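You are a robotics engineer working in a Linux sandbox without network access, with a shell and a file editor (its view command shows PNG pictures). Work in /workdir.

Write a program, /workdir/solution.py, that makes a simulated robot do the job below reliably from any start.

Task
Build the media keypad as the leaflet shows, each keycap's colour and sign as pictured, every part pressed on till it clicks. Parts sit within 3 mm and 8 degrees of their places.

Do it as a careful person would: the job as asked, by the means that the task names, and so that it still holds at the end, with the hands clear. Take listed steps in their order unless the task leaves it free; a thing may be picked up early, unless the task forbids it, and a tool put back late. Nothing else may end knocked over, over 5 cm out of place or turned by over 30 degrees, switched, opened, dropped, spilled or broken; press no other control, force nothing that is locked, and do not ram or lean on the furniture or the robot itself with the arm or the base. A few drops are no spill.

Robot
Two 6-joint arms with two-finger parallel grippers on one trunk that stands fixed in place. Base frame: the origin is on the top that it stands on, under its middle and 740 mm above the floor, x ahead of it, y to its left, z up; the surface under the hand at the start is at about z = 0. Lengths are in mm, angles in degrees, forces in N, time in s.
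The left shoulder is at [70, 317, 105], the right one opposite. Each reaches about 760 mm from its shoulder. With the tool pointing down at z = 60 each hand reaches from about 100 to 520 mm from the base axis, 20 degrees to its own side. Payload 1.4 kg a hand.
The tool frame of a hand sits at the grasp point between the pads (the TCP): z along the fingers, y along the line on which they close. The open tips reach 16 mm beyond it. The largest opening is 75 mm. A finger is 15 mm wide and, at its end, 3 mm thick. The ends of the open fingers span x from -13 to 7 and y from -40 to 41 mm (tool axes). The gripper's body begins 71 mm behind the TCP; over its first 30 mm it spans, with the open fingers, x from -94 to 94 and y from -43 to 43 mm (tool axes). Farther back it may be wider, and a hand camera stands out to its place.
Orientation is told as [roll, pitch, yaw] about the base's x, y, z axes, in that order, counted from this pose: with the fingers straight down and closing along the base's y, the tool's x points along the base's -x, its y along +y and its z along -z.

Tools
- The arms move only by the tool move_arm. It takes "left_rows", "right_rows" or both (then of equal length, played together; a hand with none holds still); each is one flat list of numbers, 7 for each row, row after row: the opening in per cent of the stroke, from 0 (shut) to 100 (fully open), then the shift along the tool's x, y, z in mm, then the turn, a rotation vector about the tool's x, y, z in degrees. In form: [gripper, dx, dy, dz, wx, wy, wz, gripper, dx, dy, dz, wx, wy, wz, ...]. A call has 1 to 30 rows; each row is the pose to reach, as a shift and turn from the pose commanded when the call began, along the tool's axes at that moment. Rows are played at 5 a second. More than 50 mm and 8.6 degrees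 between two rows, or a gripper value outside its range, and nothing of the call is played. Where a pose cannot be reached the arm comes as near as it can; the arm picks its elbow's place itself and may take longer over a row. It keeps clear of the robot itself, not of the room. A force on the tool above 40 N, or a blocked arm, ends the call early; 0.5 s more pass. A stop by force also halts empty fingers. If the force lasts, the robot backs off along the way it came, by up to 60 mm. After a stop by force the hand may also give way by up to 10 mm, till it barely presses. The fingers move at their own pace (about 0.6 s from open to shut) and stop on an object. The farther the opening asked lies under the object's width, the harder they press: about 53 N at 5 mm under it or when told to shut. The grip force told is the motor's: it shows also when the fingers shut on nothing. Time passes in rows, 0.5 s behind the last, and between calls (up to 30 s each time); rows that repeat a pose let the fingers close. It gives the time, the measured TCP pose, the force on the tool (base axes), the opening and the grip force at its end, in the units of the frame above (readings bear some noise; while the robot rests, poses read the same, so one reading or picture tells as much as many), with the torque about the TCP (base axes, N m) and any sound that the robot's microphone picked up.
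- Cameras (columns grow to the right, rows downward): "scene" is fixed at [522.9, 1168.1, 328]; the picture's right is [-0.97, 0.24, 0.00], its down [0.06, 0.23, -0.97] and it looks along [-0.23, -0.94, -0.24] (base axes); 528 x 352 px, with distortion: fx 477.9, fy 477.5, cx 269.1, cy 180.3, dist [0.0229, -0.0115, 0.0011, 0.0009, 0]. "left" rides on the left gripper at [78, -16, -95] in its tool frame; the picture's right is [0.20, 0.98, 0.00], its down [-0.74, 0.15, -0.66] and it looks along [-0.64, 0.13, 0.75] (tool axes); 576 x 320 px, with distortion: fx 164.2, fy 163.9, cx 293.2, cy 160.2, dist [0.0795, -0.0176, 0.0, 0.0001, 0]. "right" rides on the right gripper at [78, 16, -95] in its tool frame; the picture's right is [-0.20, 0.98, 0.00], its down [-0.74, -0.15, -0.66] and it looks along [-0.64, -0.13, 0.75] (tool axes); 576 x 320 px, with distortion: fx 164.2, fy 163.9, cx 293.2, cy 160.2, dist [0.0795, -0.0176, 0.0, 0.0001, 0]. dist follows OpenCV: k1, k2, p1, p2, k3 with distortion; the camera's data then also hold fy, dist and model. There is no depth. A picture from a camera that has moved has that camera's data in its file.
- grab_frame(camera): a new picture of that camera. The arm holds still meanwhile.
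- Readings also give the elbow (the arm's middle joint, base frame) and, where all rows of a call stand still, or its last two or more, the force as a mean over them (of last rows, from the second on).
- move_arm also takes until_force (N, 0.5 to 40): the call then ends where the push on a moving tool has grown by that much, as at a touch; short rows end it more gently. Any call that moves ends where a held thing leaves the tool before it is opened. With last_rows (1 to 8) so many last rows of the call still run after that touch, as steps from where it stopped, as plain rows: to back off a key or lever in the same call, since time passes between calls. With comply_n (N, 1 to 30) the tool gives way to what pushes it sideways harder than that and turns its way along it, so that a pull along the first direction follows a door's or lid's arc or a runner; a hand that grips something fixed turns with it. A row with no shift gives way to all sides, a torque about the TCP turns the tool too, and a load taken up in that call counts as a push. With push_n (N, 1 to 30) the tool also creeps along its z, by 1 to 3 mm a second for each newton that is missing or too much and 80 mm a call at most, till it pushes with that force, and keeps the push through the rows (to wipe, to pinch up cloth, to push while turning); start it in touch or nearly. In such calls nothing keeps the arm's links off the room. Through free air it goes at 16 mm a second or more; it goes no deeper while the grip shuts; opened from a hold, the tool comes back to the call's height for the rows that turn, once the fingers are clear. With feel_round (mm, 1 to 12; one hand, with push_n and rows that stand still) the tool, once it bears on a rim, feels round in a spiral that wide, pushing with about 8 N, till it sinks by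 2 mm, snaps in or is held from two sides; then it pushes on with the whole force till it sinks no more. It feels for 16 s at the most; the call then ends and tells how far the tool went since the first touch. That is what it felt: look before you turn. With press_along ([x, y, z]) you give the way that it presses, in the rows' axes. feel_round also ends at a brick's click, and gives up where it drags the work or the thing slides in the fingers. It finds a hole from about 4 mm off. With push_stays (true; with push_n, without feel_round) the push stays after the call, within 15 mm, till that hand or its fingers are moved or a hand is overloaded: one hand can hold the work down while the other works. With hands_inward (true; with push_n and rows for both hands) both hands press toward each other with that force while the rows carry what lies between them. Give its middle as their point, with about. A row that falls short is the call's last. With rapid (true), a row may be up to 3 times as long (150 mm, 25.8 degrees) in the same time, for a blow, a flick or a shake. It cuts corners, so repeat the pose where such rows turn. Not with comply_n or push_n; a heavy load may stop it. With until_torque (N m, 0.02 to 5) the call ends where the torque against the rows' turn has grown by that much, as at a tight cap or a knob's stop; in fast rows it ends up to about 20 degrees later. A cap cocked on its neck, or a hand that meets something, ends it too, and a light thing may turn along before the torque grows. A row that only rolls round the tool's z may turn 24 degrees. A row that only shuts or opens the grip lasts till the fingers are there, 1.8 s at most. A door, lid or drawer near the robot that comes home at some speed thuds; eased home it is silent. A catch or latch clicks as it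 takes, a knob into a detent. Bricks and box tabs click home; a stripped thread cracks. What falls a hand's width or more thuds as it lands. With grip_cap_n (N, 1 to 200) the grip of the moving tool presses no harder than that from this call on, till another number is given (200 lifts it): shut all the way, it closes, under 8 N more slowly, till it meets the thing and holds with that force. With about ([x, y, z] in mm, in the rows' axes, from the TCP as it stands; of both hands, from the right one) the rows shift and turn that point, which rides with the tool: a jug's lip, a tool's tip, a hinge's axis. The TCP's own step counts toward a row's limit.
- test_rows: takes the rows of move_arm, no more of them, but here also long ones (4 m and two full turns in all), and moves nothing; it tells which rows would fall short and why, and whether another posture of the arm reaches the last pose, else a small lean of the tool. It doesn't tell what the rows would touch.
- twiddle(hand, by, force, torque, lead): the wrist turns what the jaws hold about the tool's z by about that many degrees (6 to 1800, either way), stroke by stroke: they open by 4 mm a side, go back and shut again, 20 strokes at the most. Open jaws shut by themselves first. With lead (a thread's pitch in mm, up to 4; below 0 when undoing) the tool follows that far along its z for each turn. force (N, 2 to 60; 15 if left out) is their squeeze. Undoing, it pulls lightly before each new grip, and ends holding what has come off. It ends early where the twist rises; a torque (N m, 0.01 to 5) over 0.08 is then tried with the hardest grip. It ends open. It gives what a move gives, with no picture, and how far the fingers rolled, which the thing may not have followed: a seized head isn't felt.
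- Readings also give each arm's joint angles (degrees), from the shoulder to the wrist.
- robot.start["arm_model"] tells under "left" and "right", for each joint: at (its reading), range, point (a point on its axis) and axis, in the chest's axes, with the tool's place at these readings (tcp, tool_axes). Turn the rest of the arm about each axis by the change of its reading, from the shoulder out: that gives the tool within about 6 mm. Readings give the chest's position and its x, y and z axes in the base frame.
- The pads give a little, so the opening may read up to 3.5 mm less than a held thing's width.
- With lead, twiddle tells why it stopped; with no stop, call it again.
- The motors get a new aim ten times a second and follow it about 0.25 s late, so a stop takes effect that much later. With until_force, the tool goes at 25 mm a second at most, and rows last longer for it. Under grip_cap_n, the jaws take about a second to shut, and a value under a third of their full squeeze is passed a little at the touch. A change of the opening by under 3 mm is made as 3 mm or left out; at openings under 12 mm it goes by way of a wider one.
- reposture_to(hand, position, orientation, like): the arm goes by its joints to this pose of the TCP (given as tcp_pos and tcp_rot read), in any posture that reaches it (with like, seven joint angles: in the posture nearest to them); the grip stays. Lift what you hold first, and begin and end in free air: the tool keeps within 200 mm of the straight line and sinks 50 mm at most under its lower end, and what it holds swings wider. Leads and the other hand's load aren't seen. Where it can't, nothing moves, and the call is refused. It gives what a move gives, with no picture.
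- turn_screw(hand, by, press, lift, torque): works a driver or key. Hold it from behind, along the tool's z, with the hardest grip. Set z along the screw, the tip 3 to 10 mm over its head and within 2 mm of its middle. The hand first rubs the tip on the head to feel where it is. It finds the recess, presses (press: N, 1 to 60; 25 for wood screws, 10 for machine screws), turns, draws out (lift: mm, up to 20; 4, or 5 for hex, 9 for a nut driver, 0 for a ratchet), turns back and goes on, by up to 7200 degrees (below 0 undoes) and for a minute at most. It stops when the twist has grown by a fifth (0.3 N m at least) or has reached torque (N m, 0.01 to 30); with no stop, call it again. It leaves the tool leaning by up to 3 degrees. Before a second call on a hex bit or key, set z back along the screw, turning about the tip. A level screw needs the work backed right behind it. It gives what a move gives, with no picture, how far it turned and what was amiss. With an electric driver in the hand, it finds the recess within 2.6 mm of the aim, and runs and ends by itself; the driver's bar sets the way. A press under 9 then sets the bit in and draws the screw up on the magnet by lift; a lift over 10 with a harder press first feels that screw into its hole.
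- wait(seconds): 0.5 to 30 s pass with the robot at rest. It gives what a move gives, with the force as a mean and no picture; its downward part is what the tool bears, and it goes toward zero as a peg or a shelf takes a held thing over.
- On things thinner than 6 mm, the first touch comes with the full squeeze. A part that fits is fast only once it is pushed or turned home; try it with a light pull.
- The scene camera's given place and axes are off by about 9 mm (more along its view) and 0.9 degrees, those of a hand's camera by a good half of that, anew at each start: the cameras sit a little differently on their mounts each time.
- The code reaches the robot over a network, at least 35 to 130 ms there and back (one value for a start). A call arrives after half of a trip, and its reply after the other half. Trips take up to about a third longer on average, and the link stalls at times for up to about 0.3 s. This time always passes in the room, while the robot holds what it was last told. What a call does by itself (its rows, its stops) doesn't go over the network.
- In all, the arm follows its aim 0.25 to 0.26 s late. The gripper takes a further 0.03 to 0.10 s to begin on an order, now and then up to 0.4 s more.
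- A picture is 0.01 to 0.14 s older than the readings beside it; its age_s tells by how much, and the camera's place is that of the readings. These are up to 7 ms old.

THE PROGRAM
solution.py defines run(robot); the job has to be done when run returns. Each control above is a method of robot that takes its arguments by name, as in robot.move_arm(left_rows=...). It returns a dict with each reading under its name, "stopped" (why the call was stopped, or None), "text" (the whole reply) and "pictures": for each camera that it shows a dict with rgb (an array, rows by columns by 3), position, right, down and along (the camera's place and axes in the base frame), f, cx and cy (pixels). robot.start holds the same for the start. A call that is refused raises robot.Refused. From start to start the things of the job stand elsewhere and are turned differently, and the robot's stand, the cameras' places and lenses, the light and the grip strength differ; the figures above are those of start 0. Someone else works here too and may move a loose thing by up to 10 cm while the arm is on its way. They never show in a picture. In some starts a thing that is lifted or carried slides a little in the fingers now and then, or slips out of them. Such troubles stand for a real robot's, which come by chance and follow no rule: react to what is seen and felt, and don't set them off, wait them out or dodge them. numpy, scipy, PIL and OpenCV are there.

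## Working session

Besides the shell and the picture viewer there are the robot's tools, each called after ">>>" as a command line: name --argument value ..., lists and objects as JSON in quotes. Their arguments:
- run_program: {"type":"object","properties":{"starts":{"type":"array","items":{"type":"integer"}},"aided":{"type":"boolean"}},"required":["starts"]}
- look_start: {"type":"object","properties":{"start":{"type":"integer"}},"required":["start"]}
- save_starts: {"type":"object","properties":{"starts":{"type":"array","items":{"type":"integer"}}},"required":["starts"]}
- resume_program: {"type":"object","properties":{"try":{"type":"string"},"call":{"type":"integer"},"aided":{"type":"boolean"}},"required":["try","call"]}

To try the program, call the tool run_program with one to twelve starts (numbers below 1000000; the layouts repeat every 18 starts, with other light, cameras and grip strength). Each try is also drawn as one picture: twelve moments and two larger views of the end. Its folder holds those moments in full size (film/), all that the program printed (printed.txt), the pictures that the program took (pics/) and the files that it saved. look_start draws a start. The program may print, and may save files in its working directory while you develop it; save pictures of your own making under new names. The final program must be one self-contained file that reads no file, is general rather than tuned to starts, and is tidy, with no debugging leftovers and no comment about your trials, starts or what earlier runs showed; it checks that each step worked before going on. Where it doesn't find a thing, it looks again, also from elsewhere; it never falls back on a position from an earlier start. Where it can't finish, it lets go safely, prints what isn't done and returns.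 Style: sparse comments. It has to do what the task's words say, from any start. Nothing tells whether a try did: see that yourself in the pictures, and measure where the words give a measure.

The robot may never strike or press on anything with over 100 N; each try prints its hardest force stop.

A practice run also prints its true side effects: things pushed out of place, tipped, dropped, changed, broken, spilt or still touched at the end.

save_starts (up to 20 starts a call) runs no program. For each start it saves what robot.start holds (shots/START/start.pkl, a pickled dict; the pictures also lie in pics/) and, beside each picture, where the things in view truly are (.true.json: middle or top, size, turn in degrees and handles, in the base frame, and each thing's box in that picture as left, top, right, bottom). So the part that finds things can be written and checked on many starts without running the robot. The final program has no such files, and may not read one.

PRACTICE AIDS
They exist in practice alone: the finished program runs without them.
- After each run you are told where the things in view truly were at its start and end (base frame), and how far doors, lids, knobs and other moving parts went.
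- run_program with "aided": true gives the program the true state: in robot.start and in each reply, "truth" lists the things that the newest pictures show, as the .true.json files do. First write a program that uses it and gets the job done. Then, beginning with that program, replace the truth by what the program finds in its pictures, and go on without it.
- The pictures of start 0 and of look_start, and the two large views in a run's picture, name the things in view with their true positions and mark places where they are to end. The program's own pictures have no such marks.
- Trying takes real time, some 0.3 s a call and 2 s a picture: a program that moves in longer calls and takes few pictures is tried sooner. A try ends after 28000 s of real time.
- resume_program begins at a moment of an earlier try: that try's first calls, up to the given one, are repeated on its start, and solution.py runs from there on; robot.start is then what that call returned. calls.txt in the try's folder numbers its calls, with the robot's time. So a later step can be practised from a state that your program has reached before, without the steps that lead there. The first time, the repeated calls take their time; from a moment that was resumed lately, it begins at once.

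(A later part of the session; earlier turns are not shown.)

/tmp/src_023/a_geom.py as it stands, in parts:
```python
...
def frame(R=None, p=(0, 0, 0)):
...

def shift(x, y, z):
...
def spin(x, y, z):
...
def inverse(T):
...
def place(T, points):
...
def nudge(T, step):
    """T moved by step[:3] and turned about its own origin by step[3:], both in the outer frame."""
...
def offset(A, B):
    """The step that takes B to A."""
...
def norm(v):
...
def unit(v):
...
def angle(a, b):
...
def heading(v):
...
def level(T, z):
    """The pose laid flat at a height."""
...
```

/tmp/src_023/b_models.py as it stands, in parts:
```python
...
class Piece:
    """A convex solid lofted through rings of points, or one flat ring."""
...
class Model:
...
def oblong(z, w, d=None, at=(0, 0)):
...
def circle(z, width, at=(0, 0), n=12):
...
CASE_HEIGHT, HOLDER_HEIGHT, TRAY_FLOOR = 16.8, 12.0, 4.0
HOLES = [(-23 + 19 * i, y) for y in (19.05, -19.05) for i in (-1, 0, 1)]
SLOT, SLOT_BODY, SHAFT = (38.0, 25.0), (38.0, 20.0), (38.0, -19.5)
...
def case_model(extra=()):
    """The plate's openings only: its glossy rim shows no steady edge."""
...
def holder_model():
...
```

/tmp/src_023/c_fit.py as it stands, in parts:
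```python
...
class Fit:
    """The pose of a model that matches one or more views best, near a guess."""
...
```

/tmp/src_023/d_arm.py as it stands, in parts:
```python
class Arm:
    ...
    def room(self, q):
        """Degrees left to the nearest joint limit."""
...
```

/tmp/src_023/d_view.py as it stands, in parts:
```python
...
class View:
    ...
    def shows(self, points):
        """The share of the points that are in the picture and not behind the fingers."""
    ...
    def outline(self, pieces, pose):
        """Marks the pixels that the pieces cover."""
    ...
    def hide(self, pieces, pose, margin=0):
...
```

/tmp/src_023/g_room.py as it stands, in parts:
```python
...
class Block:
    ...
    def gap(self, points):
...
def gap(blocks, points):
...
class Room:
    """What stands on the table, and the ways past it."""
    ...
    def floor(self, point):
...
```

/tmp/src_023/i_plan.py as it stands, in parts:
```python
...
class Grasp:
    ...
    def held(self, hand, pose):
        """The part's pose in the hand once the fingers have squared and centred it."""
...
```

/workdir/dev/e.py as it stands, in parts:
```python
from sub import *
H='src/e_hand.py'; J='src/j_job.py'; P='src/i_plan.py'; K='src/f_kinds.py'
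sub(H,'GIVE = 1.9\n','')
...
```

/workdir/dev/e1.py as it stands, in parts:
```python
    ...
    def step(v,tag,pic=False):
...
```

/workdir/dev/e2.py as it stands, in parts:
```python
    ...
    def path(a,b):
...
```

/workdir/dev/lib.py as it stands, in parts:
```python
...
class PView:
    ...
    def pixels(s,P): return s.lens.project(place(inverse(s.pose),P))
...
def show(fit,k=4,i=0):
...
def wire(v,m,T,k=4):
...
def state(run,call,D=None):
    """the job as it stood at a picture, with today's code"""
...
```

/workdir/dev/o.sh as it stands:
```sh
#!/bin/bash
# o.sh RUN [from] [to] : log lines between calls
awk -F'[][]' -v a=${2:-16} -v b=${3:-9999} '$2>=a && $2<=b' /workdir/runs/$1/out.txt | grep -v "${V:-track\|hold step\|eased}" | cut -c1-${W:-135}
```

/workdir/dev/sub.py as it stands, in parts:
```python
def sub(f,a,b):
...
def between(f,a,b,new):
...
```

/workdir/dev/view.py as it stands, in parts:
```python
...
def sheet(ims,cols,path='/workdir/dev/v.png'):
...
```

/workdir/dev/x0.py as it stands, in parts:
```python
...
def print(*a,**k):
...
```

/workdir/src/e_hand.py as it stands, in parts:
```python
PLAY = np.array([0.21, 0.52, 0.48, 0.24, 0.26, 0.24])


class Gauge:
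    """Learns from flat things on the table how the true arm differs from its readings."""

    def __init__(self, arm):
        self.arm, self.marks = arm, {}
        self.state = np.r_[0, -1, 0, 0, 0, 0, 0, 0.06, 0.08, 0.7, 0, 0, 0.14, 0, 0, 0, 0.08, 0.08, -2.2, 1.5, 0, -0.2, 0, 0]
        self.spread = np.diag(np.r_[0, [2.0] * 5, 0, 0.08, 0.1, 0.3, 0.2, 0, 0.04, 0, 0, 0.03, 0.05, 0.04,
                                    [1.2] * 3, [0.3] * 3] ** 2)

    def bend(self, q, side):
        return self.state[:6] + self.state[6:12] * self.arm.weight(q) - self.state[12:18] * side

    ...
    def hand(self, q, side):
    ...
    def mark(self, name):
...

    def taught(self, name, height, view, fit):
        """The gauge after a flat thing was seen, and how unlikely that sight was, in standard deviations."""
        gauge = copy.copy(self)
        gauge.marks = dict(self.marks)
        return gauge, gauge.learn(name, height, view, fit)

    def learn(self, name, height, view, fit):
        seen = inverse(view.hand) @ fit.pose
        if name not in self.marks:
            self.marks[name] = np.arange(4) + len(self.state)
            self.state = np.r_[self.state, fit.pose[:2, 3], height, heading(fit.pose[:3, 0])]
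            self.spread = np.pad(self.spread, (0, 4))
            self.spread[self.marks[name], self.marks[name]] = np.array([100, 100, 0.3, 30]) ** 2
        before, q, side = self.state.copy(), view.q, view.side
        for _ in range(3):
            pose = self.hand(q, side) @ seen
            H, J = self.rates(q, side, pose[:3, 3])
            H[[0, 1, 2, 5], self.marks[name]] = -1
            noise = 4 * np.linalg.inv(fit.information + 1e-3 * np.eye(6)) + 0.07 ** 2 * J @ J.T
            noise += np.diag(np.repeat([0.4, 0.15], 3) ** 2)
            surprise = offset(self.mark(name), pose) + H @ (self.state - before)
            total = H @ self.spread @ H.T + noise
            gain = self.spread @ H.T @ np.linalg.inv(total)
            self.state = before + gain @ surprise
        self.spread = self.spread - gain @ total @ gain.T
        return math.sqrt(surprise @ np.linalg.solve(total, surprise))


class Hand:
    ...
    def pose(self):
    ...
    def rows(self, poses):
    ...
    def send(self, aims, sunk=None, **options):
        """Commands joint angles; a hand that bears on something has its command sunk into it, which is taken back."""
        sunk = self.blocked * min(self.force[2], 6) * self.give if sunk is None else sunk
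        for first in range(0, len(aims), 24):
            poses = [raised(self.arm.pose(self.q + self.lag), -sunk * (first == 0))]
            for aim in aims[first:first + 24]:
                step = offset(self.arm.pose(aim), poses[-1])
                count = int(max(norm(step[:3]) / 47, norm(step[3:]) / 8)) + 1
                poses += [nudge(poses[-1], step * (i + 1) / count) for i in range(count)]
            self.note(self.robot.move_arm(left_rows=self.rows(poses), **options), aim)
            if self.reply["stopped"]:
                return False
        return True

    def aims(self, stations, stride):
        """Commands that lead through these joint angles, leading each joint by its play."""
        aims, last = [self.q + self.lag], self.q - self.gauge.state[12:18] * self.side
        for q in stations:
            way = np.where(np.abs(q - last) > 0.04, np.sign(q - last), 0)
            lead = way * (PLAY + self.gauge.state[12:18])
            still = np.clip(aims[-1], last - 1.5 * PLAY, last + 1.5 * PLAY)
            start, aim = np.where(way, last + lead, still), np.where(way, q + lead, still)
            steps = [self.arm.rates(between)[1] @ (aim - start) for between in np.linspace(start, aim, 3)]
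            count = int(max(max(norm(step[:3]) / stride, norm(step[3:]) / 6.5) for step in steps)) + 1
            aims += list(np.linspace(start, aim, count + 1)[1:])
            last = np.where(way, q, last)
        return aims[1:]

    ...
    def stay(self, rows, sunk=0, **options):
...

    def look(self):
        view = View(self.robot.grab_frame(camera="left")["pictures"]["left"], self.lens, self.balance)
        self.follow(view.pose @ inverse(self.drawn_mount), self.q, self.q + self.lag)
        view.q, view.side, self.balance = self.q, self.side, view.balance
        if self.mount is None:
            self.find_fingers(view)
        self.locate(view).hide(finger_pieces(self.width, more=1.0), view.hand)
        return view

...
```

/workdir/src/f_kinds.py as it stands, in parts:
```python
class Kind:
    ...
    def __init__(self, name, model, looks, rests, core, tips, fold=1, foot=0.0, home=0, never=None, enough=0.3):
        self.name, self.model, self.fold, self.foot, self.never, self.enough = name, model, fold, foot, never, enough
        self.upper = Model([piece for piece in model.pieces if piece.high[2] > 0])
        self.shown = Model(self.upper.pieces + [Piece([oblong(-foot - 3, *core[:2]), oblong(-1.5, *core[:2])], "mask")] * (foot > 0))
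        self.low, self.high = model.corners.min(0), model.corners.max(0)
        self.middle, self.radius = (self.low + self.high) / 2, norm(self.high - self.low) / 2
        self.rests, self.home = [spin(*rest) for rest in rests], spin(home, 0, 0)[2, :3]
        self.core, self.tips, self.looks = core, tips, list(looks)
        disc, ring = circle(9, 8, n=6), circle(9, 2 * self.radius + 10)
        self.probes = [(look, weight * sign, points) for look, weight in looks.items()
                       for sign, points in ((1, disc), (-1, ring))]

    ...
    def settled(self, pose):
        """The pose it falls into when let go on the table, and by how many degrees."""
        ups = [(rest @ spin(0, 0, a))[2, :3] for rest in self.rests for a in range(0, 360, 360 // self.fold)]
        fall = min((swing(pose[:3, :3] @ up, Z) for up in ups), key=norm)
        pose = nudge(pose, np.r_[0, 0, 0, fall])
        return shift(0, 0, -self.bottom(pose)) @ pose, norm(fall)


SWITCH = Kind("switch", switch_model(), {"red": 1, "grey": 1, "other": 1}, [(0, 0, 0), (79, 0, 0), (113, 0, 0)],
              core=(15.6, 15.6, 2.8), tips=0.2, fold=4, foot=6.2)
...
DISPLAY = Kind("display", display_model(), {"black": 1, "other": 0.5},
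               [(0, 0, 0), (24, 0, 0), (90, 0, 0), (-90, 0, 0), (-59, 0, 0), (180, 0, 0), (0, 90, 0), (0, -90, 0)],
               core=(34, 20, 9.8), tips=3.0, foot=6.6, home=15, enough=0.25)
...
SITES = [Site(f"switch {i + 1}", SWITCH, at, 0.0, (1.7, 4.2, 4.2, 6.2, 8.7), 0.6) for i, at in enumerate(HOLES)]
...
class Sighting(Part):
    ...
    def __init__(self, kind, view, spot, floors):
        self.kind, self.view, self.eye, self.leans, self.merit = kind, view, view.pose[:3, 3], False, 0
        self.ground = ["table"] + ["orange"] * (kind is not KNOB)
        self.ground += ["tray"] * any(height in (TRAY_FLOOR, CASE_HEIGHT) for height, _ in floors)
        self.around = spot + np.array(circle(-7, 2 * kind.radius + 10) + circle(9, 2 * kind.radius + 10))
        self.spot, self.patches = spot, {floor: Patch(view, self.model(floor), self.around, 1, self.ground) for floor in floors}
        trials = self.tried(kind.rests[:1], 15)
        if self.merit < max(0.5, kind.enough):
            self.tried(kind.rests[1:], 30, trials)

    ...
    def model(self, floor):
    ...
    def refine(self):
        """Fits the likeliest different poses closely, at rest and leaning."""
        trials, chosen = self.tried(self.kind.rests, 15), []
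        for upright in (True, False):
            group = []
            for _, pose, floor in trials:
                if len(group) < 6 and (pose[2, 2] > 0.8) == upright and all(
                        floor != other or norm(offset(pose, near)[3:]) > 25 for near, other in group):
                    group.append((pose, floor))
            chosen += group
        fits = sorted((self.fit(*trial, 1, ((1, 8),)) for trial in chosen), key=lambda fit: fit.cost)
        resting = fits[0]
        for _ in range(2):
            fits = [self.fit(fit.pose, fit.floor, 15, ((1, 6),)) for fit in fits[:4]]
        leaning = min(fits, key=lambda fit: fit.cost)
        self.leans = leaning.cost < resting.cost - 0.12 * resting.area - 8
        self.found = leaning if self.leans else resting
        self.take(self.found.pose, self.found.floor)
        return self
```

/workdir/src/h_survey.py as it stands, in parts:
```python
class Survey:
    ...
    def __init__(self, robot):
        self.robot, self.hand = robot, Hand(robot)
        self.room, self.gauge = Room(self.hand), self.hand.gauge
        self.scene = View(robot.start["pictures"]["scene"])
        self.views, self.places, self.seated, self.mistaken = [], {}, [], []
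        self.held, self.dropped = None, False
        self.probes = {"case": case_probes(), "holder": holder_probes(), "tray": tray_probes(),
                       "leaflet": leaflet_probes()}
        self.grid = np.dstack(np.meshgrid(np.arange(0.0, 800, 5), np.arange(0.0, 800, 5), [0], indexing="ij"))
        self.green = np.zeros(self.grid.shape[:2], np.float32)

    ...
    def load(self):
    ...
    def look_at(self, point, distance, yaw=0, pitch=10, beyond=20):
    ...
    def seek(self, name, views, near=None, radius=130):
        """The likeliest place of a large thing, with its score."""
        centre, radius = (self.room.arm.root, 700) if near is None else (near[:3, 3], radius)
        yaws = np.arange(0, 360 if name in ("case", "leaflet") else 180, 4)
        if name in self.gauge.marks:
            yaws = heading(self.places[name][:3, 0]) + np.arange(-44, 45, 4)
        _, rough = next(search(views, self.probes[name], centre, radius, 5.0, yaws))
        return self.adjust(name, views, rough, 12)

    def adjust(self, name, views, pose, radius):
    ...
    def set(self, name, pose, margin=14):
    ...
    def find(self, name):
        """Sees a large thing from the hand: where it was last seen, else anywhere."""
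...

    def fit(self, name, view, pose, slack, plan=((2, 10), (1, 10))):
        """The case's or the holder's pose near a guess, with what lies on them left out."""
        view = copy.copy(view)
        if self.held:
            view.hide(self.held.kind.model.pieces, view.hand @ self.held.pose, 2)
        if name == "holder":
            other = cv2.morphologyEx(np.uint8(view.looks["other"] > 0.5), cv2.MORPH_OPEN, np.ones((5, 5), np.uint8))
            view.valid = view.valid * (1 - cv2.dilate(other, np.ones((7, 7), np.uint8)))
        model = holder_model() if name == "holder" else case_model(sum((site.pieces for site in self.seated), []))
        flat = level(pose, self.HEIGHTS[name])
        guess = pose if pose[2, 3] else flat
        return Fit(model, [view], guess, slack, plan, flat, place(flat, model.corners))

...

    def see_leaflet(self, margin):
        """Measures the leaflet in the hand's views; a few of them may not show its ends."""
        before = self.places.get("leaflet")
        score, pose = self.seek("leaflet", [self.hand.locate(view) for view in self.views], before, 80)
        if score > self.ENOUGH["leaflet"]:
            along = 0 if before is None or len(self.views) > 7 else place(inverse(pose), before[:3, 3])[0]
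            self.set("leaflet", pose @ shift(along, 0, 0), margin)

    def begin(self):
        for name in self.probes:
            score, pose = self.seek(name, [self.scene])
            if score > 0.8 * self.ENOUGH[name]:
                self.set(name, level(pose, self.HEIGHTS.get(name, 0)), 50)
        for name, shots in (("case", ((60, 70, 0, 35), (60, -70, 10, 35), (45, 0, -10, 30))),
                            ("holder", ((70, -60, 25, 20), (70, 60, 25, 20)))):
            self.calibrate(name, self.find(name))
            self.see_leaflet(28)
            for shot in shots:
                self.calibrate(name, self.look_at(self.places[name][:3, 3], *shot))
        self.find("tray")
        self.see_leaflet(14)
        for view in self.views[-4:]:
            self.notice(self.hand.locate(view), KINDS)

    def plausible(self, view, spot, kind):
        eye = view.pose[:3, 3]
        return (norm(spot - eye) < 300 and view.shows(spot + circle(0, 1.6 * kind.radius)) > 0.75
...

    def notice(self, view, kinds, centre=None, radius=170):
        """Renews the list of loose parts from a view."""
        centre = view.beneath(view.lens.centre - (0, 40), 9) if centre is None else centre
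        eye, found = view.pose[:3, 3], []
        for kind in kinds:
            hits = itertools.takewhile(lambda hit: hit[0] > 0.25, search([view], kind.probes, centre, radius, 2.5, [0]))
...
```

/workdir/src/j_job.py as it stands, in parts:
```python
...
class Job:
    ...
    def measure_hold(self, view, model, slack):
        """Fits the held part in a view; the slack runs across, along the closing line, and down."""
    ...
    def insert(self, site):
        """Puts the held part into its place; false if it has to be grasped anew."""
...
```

```bash
cd /workdir; V='track' dev/o.sh 024_start135 612 665 | head -32;  cd dev; cat > t59.py <<'E'
from lib import *
ims=[]
for run,c in (('024_start135',627),('024_start136',600)):
    J,v=state(run,c); S=J.survey; G=v.hand@S.held.pose; P=place(G,DISPLAY.model.corners)
    f,st=J.measure_hold(v,DISPLAY.shown,(3,.2,.1,.3,.3,.5)); print('fix',st,f.cost); ims.append(show(f,4))
    S.held.pose=inverse(v.hand)@G
    f,st=J.measure_hold(v,DISPLAY.model,(3,1,2,3,8,3)); print('free',(v.hand[:3,:3].T@st[:3]),v.hand[:3,:3].T@st[3:],f.cost,f.doubt); ims.append(show(f,4))
V.sheet(ims,2)
E
python t59.py
```

```text
[614]   examine [496.5 493.7 13.9] y-118 t0 m0.50 fl(12.0, True) lean0 moved 1.3 displa[501 497 14] y-120 t0;
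[614]   grasp c1.4 p14 sk0 o29 cov83 drop 0.5 r478
[618]   feel -0.0 F8
[622]    hold step [0.2 -0.2 0.0] [-0.0 0.3 -1.3] at [5.3 -0.2 19.1] mis 10 w 19.1 sure True
[627]    hold step [-0.6 0.1 0.2] [0.2 -0.2 -0.2] at [4.8 -0.1 19.3] mis 10 w 19.1 sure True
[631]      settled part [-0.2 -1.1 9.2] t0 F-0
[632]      sink part [0.0 -0.5 5.7] t1 F6
[633]      wiggled part [0.1 -0.4 5.2] t2 F8
[634]      push 20 part [-0.4 -0.4 4.7] t2 F18
[635]      push 30 part [-0.1 1.2 0.7] t2 F26
[637]      eased part [-0.6 -0.4 6.0] t3 F2
[640]    hold step [-0.3 -0.0 0.1] [0.2 -0.1 -0.2] at [5.3 -0.3 18.8] mis 10 w 19.1 sure True
[643]      settled part [-0.5 -1.3 10.0] t1 F0
[644]      sink part [-0.2 -0.1 5.1] t1 F5
[645]      wiggled part [-0.7 -0.0 5.0] t2 F8
[646]      push 20 part [-0.6 -0.2 4.2] t2 F18
[647]      push 30 part [0.1 2.1 0.1] t2 F27
[649]      eased part [-1.0 0.4 5.2] t2 F1
[652]    hold step [-0.6 -0.0 0.2] [0.1 -0.1 -0.4] at [5.9 -0.4 17.7] mis 11 w 19.1 sure True
[655]      settled part [0.8 -1.1 9.2] t0 F-0
[656]      sink part [1.2 -0.7 6.3] t1 F7
[657]      wiggled part [1.0 -0.7 6.1] t2 F8
[658]      push 20 part [1.1 -0.6 5.3] t2 F17
[659]      push 30 part [1.6 0.7 1.5] t2 F26
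[661]      eased part [1.0 -0.2 6.5] t2 F1
[664]    hold step [-2.0 0.2 0.5] [0.2 -0.3 -0.3] at [4.5 -0.1 18.0] mis 13 w 19.1 sure True
fix [ 0.42 -0.44 -0.01 -0.32  0.11  0.14] 198.08787536621094
free [-2.36  0.35  1.96] [ 1.89 -3.51 -0.17] 214.9948272705078 [0.27 0.24 0.31 0.67 0.64 0.46]
fix [-0.44  0.24 -0.01  0.12  0.04 -0.23] 138.4973907470703
free [-0.24  0.29  0.91] [0.61 1.83 0.8 ] 199.1524200439453 [0.35 0.22 0.34 1.02 0.88 1.14]
```

View /workdir/dev/v.png

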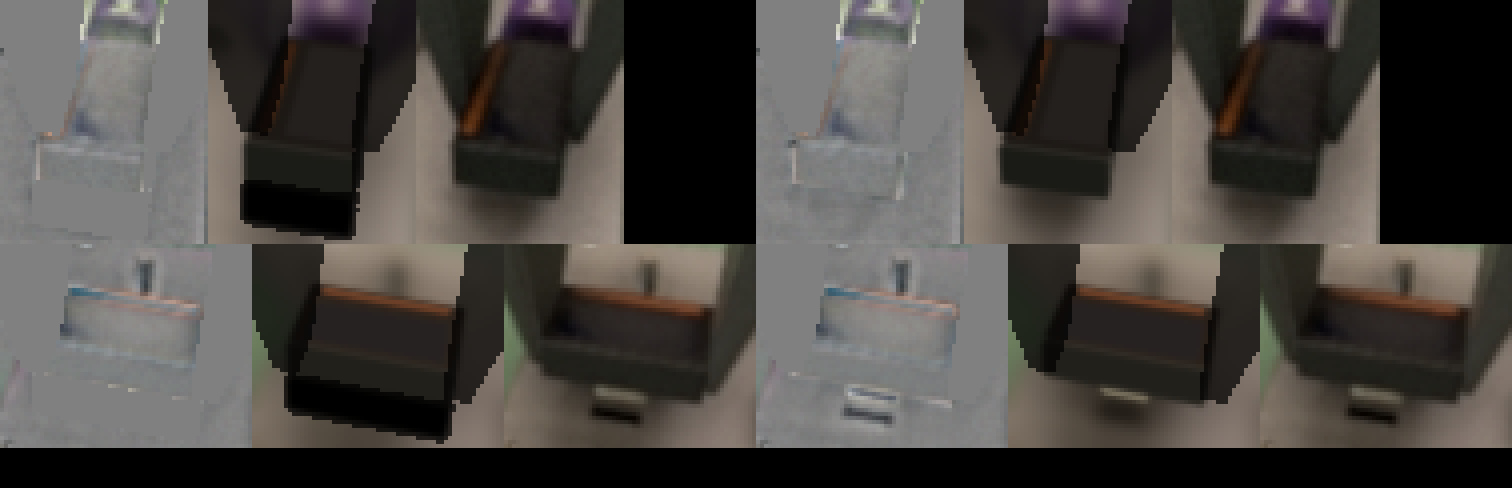

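```bash
cd /workdir/dev; cat > t60.py <<'E'
from lib import *
from multiprocessing import Pool
def variants(k):
    if k is SWITCH:
        return [k.shown,k.model,Model(k.upper.pieces+[Piece([oblong(-4.4,13.5),oblong(0,13.5)],'black'),Piece([oblong(-9,13.5),oblong(-4.4,13.5)],'mask')]),k.upper]
    return [k.shown,k.model,Model(k.upper.pieces+[Piece([oblong(z,13,4,(0,4.9)) for z in (-10,0)],'mask')]),k.upper]
def one(run):
    D=V.load(run); out=[]; last=None
    for n in D['notes']:
        if n[1]!='state' or not n[2]['held'] or n[2]['held'][0] not in('switch','display'): continue
        c=n[0]; st=n[2]; T=D['log'][c-1][2].get('truth',[]); cs=[t for t in T if t['name']=='keypad case']
        if not cs or (st['held'][0]=='switch' and last==len(st['seated'])) or run[-3:]=='133': continue
        J,v=state(run,c,D); S=J.survey; k=S.held.kind; site=SITES[len(S.seated)]
        rel=inverse(S.places['case']@site.pose)@v.hand@S.held.pose
        if norm(rel[:2,3])>5 or rel[2,3]>15: continue
        last=len(S.seated)
        C=shift(*cs[0]['centre'][:2],17)@spin(0,0,cs[0]['yaw'])
        P=[place(inverse(C),t['centre']) for t in T if t['name']==('key switch' if k is SWITCH else 'display module')]
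        P=[p for p in P if norm(p-site.pose[:3,3]-Z*12)<9]
        if not P: continue
        f=S.fit('case',v,S.places['case'],(4,4,.4,.15,.15,2)); row=[]; h0=S.held.pose
        for m in variants(k):
            S.held.pose=h0; J.measure_hold(v,m,(3,.2,.1,.3,.3,.5))
            m=place(inverse(f.pose)@v.hand@S.held.pose,k.middle); e=m-P[0]
            eye=place(inverse(f.pose),v.pose[:3,3])-m; ax=unit(eye*(1,1,0))
            row+=[(e-eye*e[2]/eye[2])@ax]
        out.append((run[-3:],c,k.name,row))
    return out
if __name__=='__main__':
    R=sum(Pool(2).map(one,[d.split('/')[-1] for d in sorted(glob.glob('/workdir/runs/02[34]_*'))],1),[])
    for name in ('switch','display'):
        M=np.array([r[3] for r in R if r[2]==name]); print(name,len(M)); print(' mean',M.mean(0),' sd',M.std(0),' max',np.abs(M-M.mean(0)).max(0)); print(' sd of diff to variant 1',(M-M[:,1:2]).std(0))
    for r in R:
        if r[2]=='display': print(r[:2],np.array(r[3]).round(1))
E
time python t60.py
```

```text
switch 55
 mean [-0.35 -0.16 -0.18 -0.04]  sd [0.62 0.65 0.58 0.57]  max [1.66 1.49 1.51 1.41]
 sd of diff to variant 1 [0.17 0.   0.17 0.19]
display 14
 mean [-2.5  -2.34 -2.34 -2.35]  sd [1.96 1.38 1.38 1.38]  max [5.08 2.3  2.3  2.31]
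 sd of diff to variant 1 [0.9  0.   0.02 0.03]
('108', 578) [ 0.2 -0.  -0.  -0. ]
('120', 580) [-1.1 -1.3 -1.3 -1.3]
('120', 594) [-0.8 -0.8 -0.8 -0.8]
('130', 685) [-0.7 -0.7 -0.7 -0.7]
('135', 627) [-3. -3. -3. -3.]
('135', 640) [-2.5 -2.7 -2.7 -2.7]
('135', 652) [-2.7 -2.9 -2.9 -2.9]
('135', 664) [-4.4 -3.5 -3.5 -3.5]
('135', 677) [-3.4 -3.6 -3.6 -3.6]
('135', 687) [-3.7 -3.9 -3.9 -3.9]
('135', 699) [-7.6 -4.4 -4.4 -4.4]
('135', 711) [-3.2 -3.3 -3.3 -3.3]
('136', 600) [-2.  -2.2 -2.2 -2.4]
('143', 549) [-0.2 -0.3 -0.3 -0.3]
real	0m56.725s
user	1m45.112s
sys	0m0.956s
```

```bash
cd /workdir; V='zzz' dev/o.sh 024_start135 622 642 | grep track;  cd dev; cat > t61.py <<'E'
from lib import *
ims=[]
for run,c in (('024_start135',625),('024_start135',627)):
    J,v=state(run,c); S=J.survey
    f=S.fit('case',v,S.places['case'],(4,4,.4,.15,.15,2)); print(offset(f.pose,S.places['case']),f.pose[2,3],f.doubt)
    im=wire(v,Model([p for p in case_model(sum((s.pieces for s in S.seated[6:]),[])).pieces if p.paints[0] not in('mask','plate','hole')]+[Piece([oblong(0,128,88)],'black')]),f.pose,3)
    ims.append(np.ascontiguousarray(im[400:900,500:1250]))
V.sheet(ims,2)
E
python t61.py
```

```text
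[625]    track case [1.5 2.9 0.2 -0.2] mis 8
[627]    track case [-2.3 2.0 0.8 0.6] mis 10
[640]    track case [-0.3 0.4 1.0 0.1] mis 10
[ 1.54  2.86  0.23  0.09 -0.05 -0.18] 17.027498850986404 [0.18 0.13 0.18 0.15 0.2  0.09]
[-2.3   2.01  0.81  0.07  0.24  0.6 ] 17.84172530785617 [0.16 0.16 0.14 0.12 0.16 0.09]
```

View /workdir/dev/v.png

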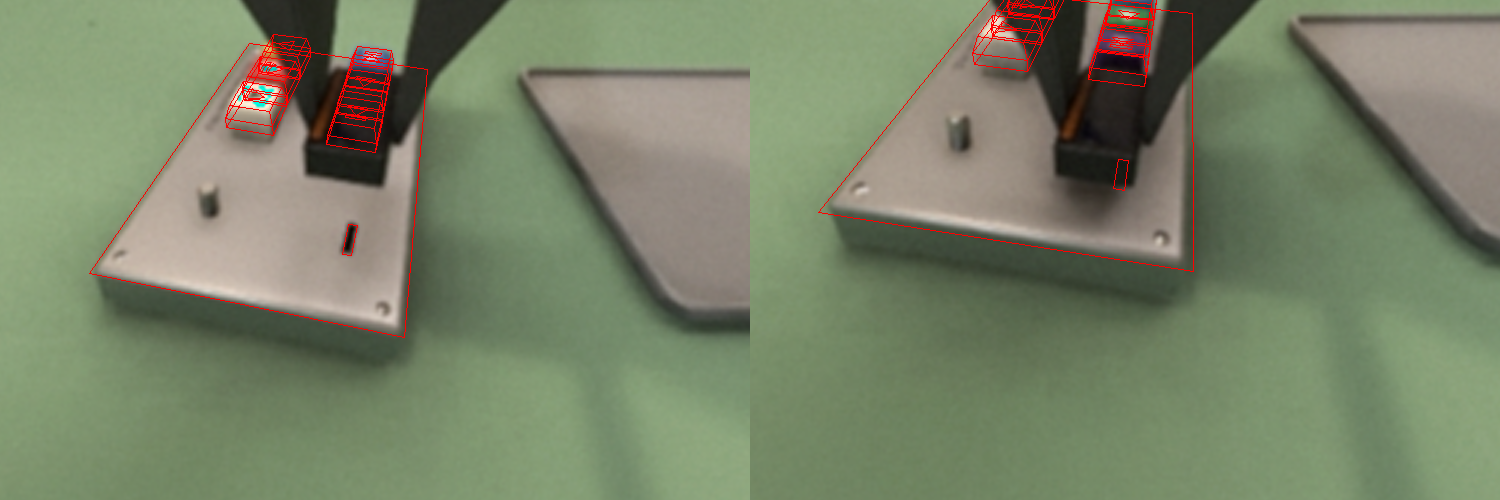

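```bash
cd /workdir
cp -r src /tmp/src_ctx7; cat > /tmp/p.py <<'E'
import sys; sys.path.insert(0,'/workdir/dev')
from sub import *
E
cat dev/sub.py
```

```text
def sub(f,a,b):
    f='/workdir/'+f; s=open(f).read(); assert s.count(a)==1,(f,s.count(a),a); open(f,'w').write(s.replace(a,b))
def between(f,a,b,new):
    f='/workdir/'+f; s=open(f).read(); assert s.count(a)==1,(f,s.count(a),a); i=s.index(a); j=s.index(b,i+1) if b else len(s); open(f,'w').write(s[:i]+new+s[j:])
```

```bash
cd /workdir/dev; cat > /tmp/p.py <<'E'
import sys; sys.path.insert(0,'/workdir/dev')
from sub import *
f='src/e_hand.py'
sub(f,'''PLAY = np.array([0.21, 0.52, 0.48, 0.24, 0.26, 0.24])

''','''

PLAY = np.array([0.21, 0.52, 0.48, 0.24, 0.26, 0.24])
STRAIGHT = 52.0


class Sight:
    """The case or the holder as one view shows it, in the hand's frame."""

    def __init__(self, name, height, view, fit):
        self.name, self.height, self.q, self.side = name, height, view.q, view.side
        self.seen, self.information, self.cost = inverse(view.hand) @ fit.pose, fit.information, fit.cost / fit.area

''')
between(f,'    def taught(','        for _ in range(3):','''    def agreed(self, views):
        """The gauge taught by those views, one sight of each, that agree best; and their number."""
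        options = [(0, 0, self)]
        for first, sights in enumerate(views):
            for lead in sights:
                score, count, gauge = 0, 0, self
                for choices in [[lead]] + views[first + 1:] + views[:first]:
                    steps = [(*gauge.taught(sight), sight) for sight in choices]
                    steps = [(2 - (surprise / 6) ** 2 - 5 * min(sight.cost, 0.3), taught)
                             for taught, surprise, sight in steps if surprise < 6.5]
                    if steps:
                        gain, gauge = max(steps, key=lambda step: step[0])
                        score, count = score + gain, count + 1
                options.append((score, count, gauge))
        return max(options, key=lambda option: option[0])[:0:-1]

    def taught(self, sight):
        """The gauge after a sight, and how unlikely that sight was, in standard deviations."""
        gauge = copy.copy(self)
        gauge.marks = dict(self.marks)
        return gauge, gauge.learn(sight)

    def learn(self, sight):
        name, q, side, seen = sight.name, sight.q, sight.side, sight.seen
        if name not in self.marks:
            pose = self.hand(q, side) @ seen
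            self.marks[name] = np.arange(4) + len(self.state)
            self.state = np.r_[self.state, pose[:2, 3], sight.height, heading(pose[:3, 0])]
            self.spread = np.pad(self.spread, (0, 4))
            self.spread[self.marks[name], self.marks[name]] = np.array([100, 100, 0.3, 30]) ** 2
        before = self.state.copy()
''')
sub(f,'np.linalg.inv(fit.information','np.linalg.inv(sight.information')
sub(f,'''        for first in range(0, len(aims), 24):''','''        aims = aims + aims[-1:] * (4 if aims[-1][2] < STRAIGHT else 0)
        for first in range(0, len(aims), 24):''')
sub(f,'''            count = int(max(max(norm(step[:3]) / stride, norm(step[3:]) / 6.5) for step in steps)) + 1
''','''            rows = [max(norm(step[:3]) / stride, norm(step[3:]) / 6.5) for step in steps]
            rows.append(np.abs(aim - start)[1:4].max() / (2.5 if min(start[2], aim[2]) < STRAIGHT else 6))
            count = int(max(rows)) + 1
''')
sub(f,'''    def look(self):
''','''    def look(self):
        if self.q[2] < STRAIGHT:
            self.stay(2)  # A nearly straight arm is slow to come to rest.
''')

f='src/f_kinds.py'
sub(f,'''        self.shown = Model(self.upper.pieces + [Piece([oblong(-foot - 3, *core[:2]), oblong(-1.5, *core[:2])], "mask")] * (foot > 0))
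''','')
sub(f,'''        self.core, self.tips, self.looks = core, tips, list(looks)
''','''        self.core, self.tips, self.turns = core, tips, (90, 180, 270) if name.endswith("keycap") else ()
        self.stable = self.rests[1:] if home else self.rests
''')
sub(f,'for rest in self.rests for a in range(0, 360, 360 // self.fold)]','for rest in self.stable for a in range(0, 360, 360 // self.fold)]')
sub(f,'''        self.ground += ["tray"] * any(height in (TRAY_FLOOR, CASE_HEIGHT) for height, _ in floors)
''','''        self.ground += ["tray"] * any(height in (TRAY_FLOOR, CASE_HEIGHT) for height, _ in floors)
        self.ground += ["hole"] * ("hole" in view.looks)
''')
between(f,'        resting = fits[0]','        self.found =','''        turned = [self.fit(fits[0].pose @ spin(0, 0, a), fits[0].floor, 1, ((1, 8),)) for a in self.kind.turns]
        fits = sorted(fits + turned, key=lambda fit: fit.cost)
        resting = fits[0]
        for _ in range(2):
            fits = [self.fit(fit.pose, fit.floor, 15, ((1, 6),)) for fit in fits[:4]]
        leaning = min(fits, key=lambda fit: fit.cost)
        self.leans = (leaning.cost < resting.cost - 0.12 * resting.area - 8
                      and angle(leaning.pose[2, :3], resting.pose[2, :3]) > 7)
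''')

f='src/h_survey.py'
sub(f,'''        self.room, self.gauge = Room(self.hand), self.hand.gauge
''','''        self.room = Room(self.hand)
''')
sub(f,'''        if name in self.gauge.marks:
            yaws''','''        if name in self.hand.gauge.marks:
            yaws''')
between(f,'    def fit(self, name','    def see_leaflet','''    def fit(self, name, view, pose, slack, plan=((2, 10), (1, 10)), prior=None):
        """The case's or the holder's pose near a guess, with what lies on them left out."""
        view = copy.copy(view)
        if self.held:
            view.hide(self.held.kind.model.pieces, view.hand @ self.held.pose, 2)
        if name == "holder":
            other = cv2.morphologyEx(np.uint8(view.looks["other"] > 0.5), cv2.MORPH_OPEN, np.ones((5, 5), np.uint8))
            view.valid = view.valid * (1 - cv2.dilate(other, np.ones((7, 7), np.uint8)))
        model = holder_model() if name == "holder" else case_model(sum((site.pieces for site in self.seated), []))
        prior = level(pose, self.HEIGHTS[name]) if prior is None else prior
        return Fit(model, [view], pose if pose[2, 3] else prior, slack, plan, prior, place(prior, model.corners))

    def sights(self, name, view):
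        """The poses that a view allows for the case or the holder."""
        score, rough = self.adjust(name, [view], self.places[name], 40)
        if score < 0.8 * self.ENOUGH[name]:
            return []
        starts = [rough, self.places[name]] + [rough @ shift(aside, 0, 0) for aside in (7, -7) if name == "holder"]
        fits = []
        for flip in (0, 180) if name == "holder" else (0,):
            flat = [self.fit(name, view, start @ spin(0, 0, flip), (8, 8, 0.5, 0.04, 0.04, 3), ((2, 10),))
                    for start in starts]
            flat.sort(key=lambda fit: fit.cost / fit.area)
            fits += [self.fit(name, view, fit.pose, (8, 3), ((1, 14),)) for fit in flat[:2]]
        return [Sight(name, self.HEIGHTS[name], view, fit) for fit in fits]

    def calibrate(self, name, needed, shots):
        """Lets the gauge learn from views of the case or the holder, till enough of them agree."""
        before, views = self.hand.gauge, []
        for shot in (None, *shots):
            view = self.look_at(self.places[name][:3, 3], *shot) if shot else self.find(name)
            views.append(self.sights(name, view))
            self.hand.gauge, count = before.agreed(views)
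            for known in self.hand.gauge.marks:
                self.set(known, self.hand.gauge.mark(known))
            if not shot:
                self.see_leaflet(28)
            if count >= needed:
                return

    def track(self, name, view, same_height=False):
        """Follows a large thing in a view; false if it is not where it was."""
        before = self.places[name]
        score, rough = self.adjust(name, [view], before, 9)
        if score < 0.8 * self.ENOUGH[name]:
            return False
        slack = (4, 4, 0.4, 0.15, 0.15, 2) if name == "case" else (3, 3, 0.1, 0.05, 0.05, 1)
        starts = before, shift(*(rough - before)[:2, 3], 0) @ nudge(before, offset(rough, before) * (0, 0, 0, 0, 0, 1))
        fits = [self.fit(name, view, start, (4, 4, 0.01, 0.005, 0.005, 2), prior=start) if same_height
                else self.fit(name, view, start, slack) for start in starts]
        self.set(name, min(fits, key=lambda fit: fit.cost / fit.area).pose)
        return True

''')
sub(f,'starts = before, shift(*(rough - before)[:2, 3], 0) @ nudge(before, offset(rough, before) * (0, 0, 0, 0, 0, 1))','starts = before, nudge(before, offset(rough, before) * (1, 1, 0, 0, 0, 1))')
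between(f,'        for name, shots in (("case"','        self.find("tray")','''        self.calibrate("case", 4, ((60, 70, 0, 35), (60, -70, 10, 35), (45, 0, -10, 30), (80, 35, 20, 20), (50, -35, 0, 30)))
        self.calibrate("holder", 3, ((70, -60, 25, 20), (70, 60, 25, 20), (90, 0, 20, -20), (80, -30, 30, 0)))
''')
between(f,'    def plausible(','    def notice','''    def cleared(self, view):
        """The view without the case; after a drop, only without what belongs on it."""
        view, case = copy.copy(view), self.places["case"]
        view.hide(sum((site.pieces for site in self.seated), [Piece([circle(0, 12, SHAFT), circle(13, 7, SHAFT)], "mask")]), case, 1)
        if self.dropped:
            holes = view.outline([Piece([oblong(0, 17, at=at)], "hole") for at in HOLES + [SLOT]], case)
            view.looks = dict(view.looks, hole=holes * np.maximum(view.looks["black"], view.looks["dark"]))
        else:
            view.hide([Piece([oblong(-CASE_HEIGHT, 128, 88), oblong(0, 128, 88)], "mask")], case)
        return view

    def plausible(self, view, spot, kind):
        eye = view.pose[:3, 3]
        return (norm(spot - eye) < 300 and norm((spot - self.room.arm.root)[:2]) > 95
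                and view.shows(spot + circle(0, 1.2 * kind.radius) + circle(0, 4)) > (0.5 if self.dropped else 0.75)
                and gap(self.room.tall.values(), np.linspace(eye, spot, 12)[3:]) > 0
                and all(part.kind is not kind or norm((spot - part.centre)[:2]) > 16 for part in self.mistaken))

''')
sub(f,'view.shows(spot + circle(0, 1.2 * kind.radius) + circle(0, 4)) > (0.5 if self.dropped else 0.75)','view.shows(spot + (circle(0, 1.6 * kind.radius) + circle(0, 5))) > (0.6 if self.dropped else 0.8)')
sub(f,'''        eye, found = view.pose[:3, 3], []
''','''        view, eye, found = self.cleared(view), view.pose[:3, 3], []
''')
E
python /tmp/p.py; cat > t62.py <<'E'
from lib import *
from multiprocessing import Pool
def one(run):
    D=V.load(run); out=[]; seen={}
    for n in D['notes']:
        if n[1]!='state' or not n[2]['held'] or not n[2]['held'][0].endswith('keycap'): continue
        name=n[2]['held'][0]; seen[name]=seen.get(name,0)+1
        if seen[name]>3: continue
        J,v=state(run,n[0],D); S=J.survey; h0=S.held.pose; k=S.held.kind; row=[]
        for a in (0,90,180,270):
            S.held.pose=h0@spin(0,0,a); row.append(J.measure_hold(v,k.model,(3,.3,.1,.3,.3,.7))[0].cost)
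        S.held.pose=h0; row.append(J.measure_hold(v,Model(k.model.pieces[:1]),(3,.3,.1,.3,.3,.7))[0].cost)
        out.append((run[-3:],name[:2],seen[name],np.array(row[1:])-row[0]))
    return out
if __name__=='__main__':
    R=sum(Pool(2).map(one,[d.split('/')[-1] for d in sorted(glob.glob('/workdir/runs/02[34]_*'))],1),[])
    for c in ('bl','gr','pu','ye','re','wh'):
        for i in (1,2,3):
            M=np.array([r[3] for r in R if r[1]==c and r[2]==i]); print(c,i,'margin',np.sort(M[:,:3].min(1)).round(),'blank min %.0f'%M[:,3].min())
E
time python t62.py
```

```text
bl 1 margin [10. 35. 39. 47. 58. 61. 93.] blank min 38
bl 2 margin [19. 27. 60. 67. 80. 80. 88.] blank min 39
bl 3 margin [12. 46. 57. 67. 74. 79. 91.] blank min 33
gr 1 margin [10. 13. 29. 32. 39. 51. 60.] blank min 51
gr 2 margin [-0. 21. 31. 33. 35. 44. 51.] blank min 55
gr 3 margin [-0. 33. 33. 37. 42. 50. 51.] blank min 61
pu 1 margin [-6. -3. -2. 11. 15. 19. 36.] blank min 29
pu 2 margin [ 8. 17. 28. 36. 37. 51. 72.] blank min 41
pu 3 margin [-4. 20. 33. 34. 36. 41. 75.] blank min 45
ye 1 margin [ 7.  9. 15. 15. 15. 21. 26.] blank min 13
ye 2 margin [ 9. 10. 13. 15. 28. 33. 35.] blank min 25
ye 3 margin [ 8.  9. 16. 18. 29. 30. 36.] blank min 21
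re 1 margin [ 8. 11. 18. 22. 23. 24. 40.] blank min 41
re 2 margin [ 5. 15. 25. 40. 46. 56. 59.] blank min 32
re 3 margin [17. 24. 38. 46. 46. 56. 57.] blank min 78
wh 1 margin [-44. -19.  -9.  -0.   3.   8.  23.] blank min -18
wh 2 margin [-44.  12.  21.  24.  32.  33.  39.] blank min 9
wh 3 margin [-43.  13.  23.  26.  27.  35.  39.] blank min 13
real	0m34.063s
user	0m57.725s
sys	0m1.169s
```

```bash
cd /workdir/dev; cat > t63.py <<'E'
from lib import *
from multiprocessing import Pool
def sign_fits(kind,view,pose):
    """direct template test"""
    uv=view.pixels(place(pose,oblong(9.9,13))); lo,hi=np.floor(uv.min(0)).astype(int),np.ceil(uv.max(0)).astype(int)+1
    px=np.dstack(np.meshgrid(np.arange(lo[0],hi[0]),np.arange(lo[1],hi[1]))).reshape(-1,2)
    T=inverse(pose)@view.pose; rays=view.lens.rays[px[:,1],px[:,0]]
    sub=np.array([(a,b,0) for a in np.arange(-1.2,1.3,.4) for b in np.arange(-1.2,1.3,.4)]); w=np.exp(-(sub**2).sum(1)/2/0.7**2); w/=w.sum()
    R=(rays[:,None]+sub/view.lens.f)@T[:3,:3].T; P=(T[:3,3]+R*((9.9-T[2,3])/R[...,2:]))[...,:2]
    mid=P[:,len(sub)//2]; use=(np.abs(mid).max(1)<5.8)&(view.valid[px[:,1],px[:,0]]>0); P,mid=P[use],mid[use]
    y=view.rgb[px[use,1],px[use,0]].mean(1); B=np.c_[np.ones(len(y)),mid]; Q=np.linalg.qr(B)[0]; y0=y-Q@(Q.T@y); out=[]
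    for a in (0,90,180,270):
        im=np.zeros((240,240),np.uint8)
        for p in kind.model.pieces[1:]: cv2.fillConvexPoly(im,np.int32(place(spin(0,0,a),p.points)[:,:2]*10+120),1)
        best=(-1,0)
        for d in itertools.product(np.arange(-1.5,1.6,.3),repeat=2):
            ij=np.clip(np.int32((P+d)*10+120),0,239); t=im[ij[...,1],ij[...,0]]@w; t=t-Q@(Q.T@t)
            c=t@y0/np.sqrt(t@t*(y0@y0)+1e-9)*(-1 if kind.model.pieces[1].paints[0]=='ink' else 1)
            best=max(best,(c,t@y0/(t@t+1e-9)/y.mean()))
        out.append(best)
    return np.array(out)
def one(run):
    D=V.load(run); out=[]; seen={}
    for n in D['notes']:
        if n[1]!='state' or not n[2]['held'] or not n[2]['held'][0].endswith('keycap'): continue
        name=n[2]['held'][0]; seen[name]=seen.get(name,0)+1
        if seen[name]>3: continue
        J,v=state(run,n[0],D); S=J.survey; k=S.held.kind
        J.measure_hold(v,k.model,(3,.3,.1,.3,.3,.7)); r=sign_fits(k,v,v.hand@S.held.pose)
        out.append((run[-3:],name[:2],seen[name],np.log((1-r[1:,0].max()**2)/(1-r[0,0]**2)),r[:,0].max(),r[r[:,0].argmax(),1]))
    return out
if __name__=='__main__':
    R=sum(Pool(2).map(one,[d.split('/')[-1] for d in sorted(glob.glob('/workdir/runs/02[34]_*'))],1),[])
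    for c in ('bl','gr','pu','ye','re','wh'):
        for i in (1,2,3):
            M=np.array([r[3:] for r in R if r[1]==c and r[2]==i]); print(c,i,'margin',np.sort(M[:,0]).round(1),'ncc min %.2f contrast min %.2f'%(M[:,1].min(),np.abs(M[:,2]).min()))
E
time python t63.py
```

```text
bl 1 margin [0.2 0.4 1.  1.1 1.3 1.4 1.6] ncc min 0.89 contrast min 0.94
bl 2 margin [0.5 0.9 1.2 1.2 1.2 1.7 1.8] ncc min 0.94 contrast min 0.96
bl 3 margin [0.5 0.8 0.9 1.1 1.1 1.4 1.8] ncc min 0.94 contrast min 0.97
gr 1 margin [1.  1.  1.  1.4 1.5 1.7 1.8] ncc min 0.94 contrast min 1.18
gr 2 margin [0.8 1.3 1.4 1.7 2.  2.2 2.4] ncc min 0.95 contrast min 1.10
gr 3 margin [0.7 1.3 1.4 1.6 1.9 2.  2.6] ncc min 0.95 contrast min 1.13
pu 1 margin [0.6 0.7 0.8 0.9 1.1 1.4 1.5] ncc min 0.92 contrast min 0.85
pu 2 margin [0.6 1.1 1.1 1.2 1.4 1.4 1.7] ncc min 0.94 contrast min 0.83
pu 3 margin [0.7 1.1 1.1 1.2 1.2 1.5 1.7] ncc min 0.94 contrast min 0.85
ye 1 margin [0.3 0.8 0.8 1.  1.  1.1 1.3] ncc min 0.85 contrast min 0.57
ye 2 margin [0.4 0.7 0.9 1.  1.1 1.2 1.5] ncc min 0.90 contrast min 0.58
ye 3 margin [0.5 0.6 0.8 1.  1.  1.1 1.4] ncc min 0.91 contrast min 0.57
re 1 margin [1.1 1.3 1.4 1.5 1.8 1.9 2. ] ncc min 0.92 contrast min 0.86
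re 2 margin [1.2 1.5 1.5 1.7 2.  2.2 2.8] ncc min 0.94 contrast min 0.80
re 3 margin [1.1 1.6 1.6 2.1 2.1 2.2 2.7] ncc min 0.94 contrast min 0.78
wh 1 margin [-1.3  0.6  0.6  0.8  0.9  1.2  1.3] ncc min 0.90 contrast min 0.65
wh 2 margin [-1.4  0.5  0.7  0.8  1.   1.4  1.6] ncc min 0.92 contrast min 0.59
wh 3 margin [-1.4  0.5  0.7  0.8  1.   1.4  1.6] ncc min 0.92 contrast min 0.61
real	0m45.387s
user	1m17.950s
sys	0m1.054s
```

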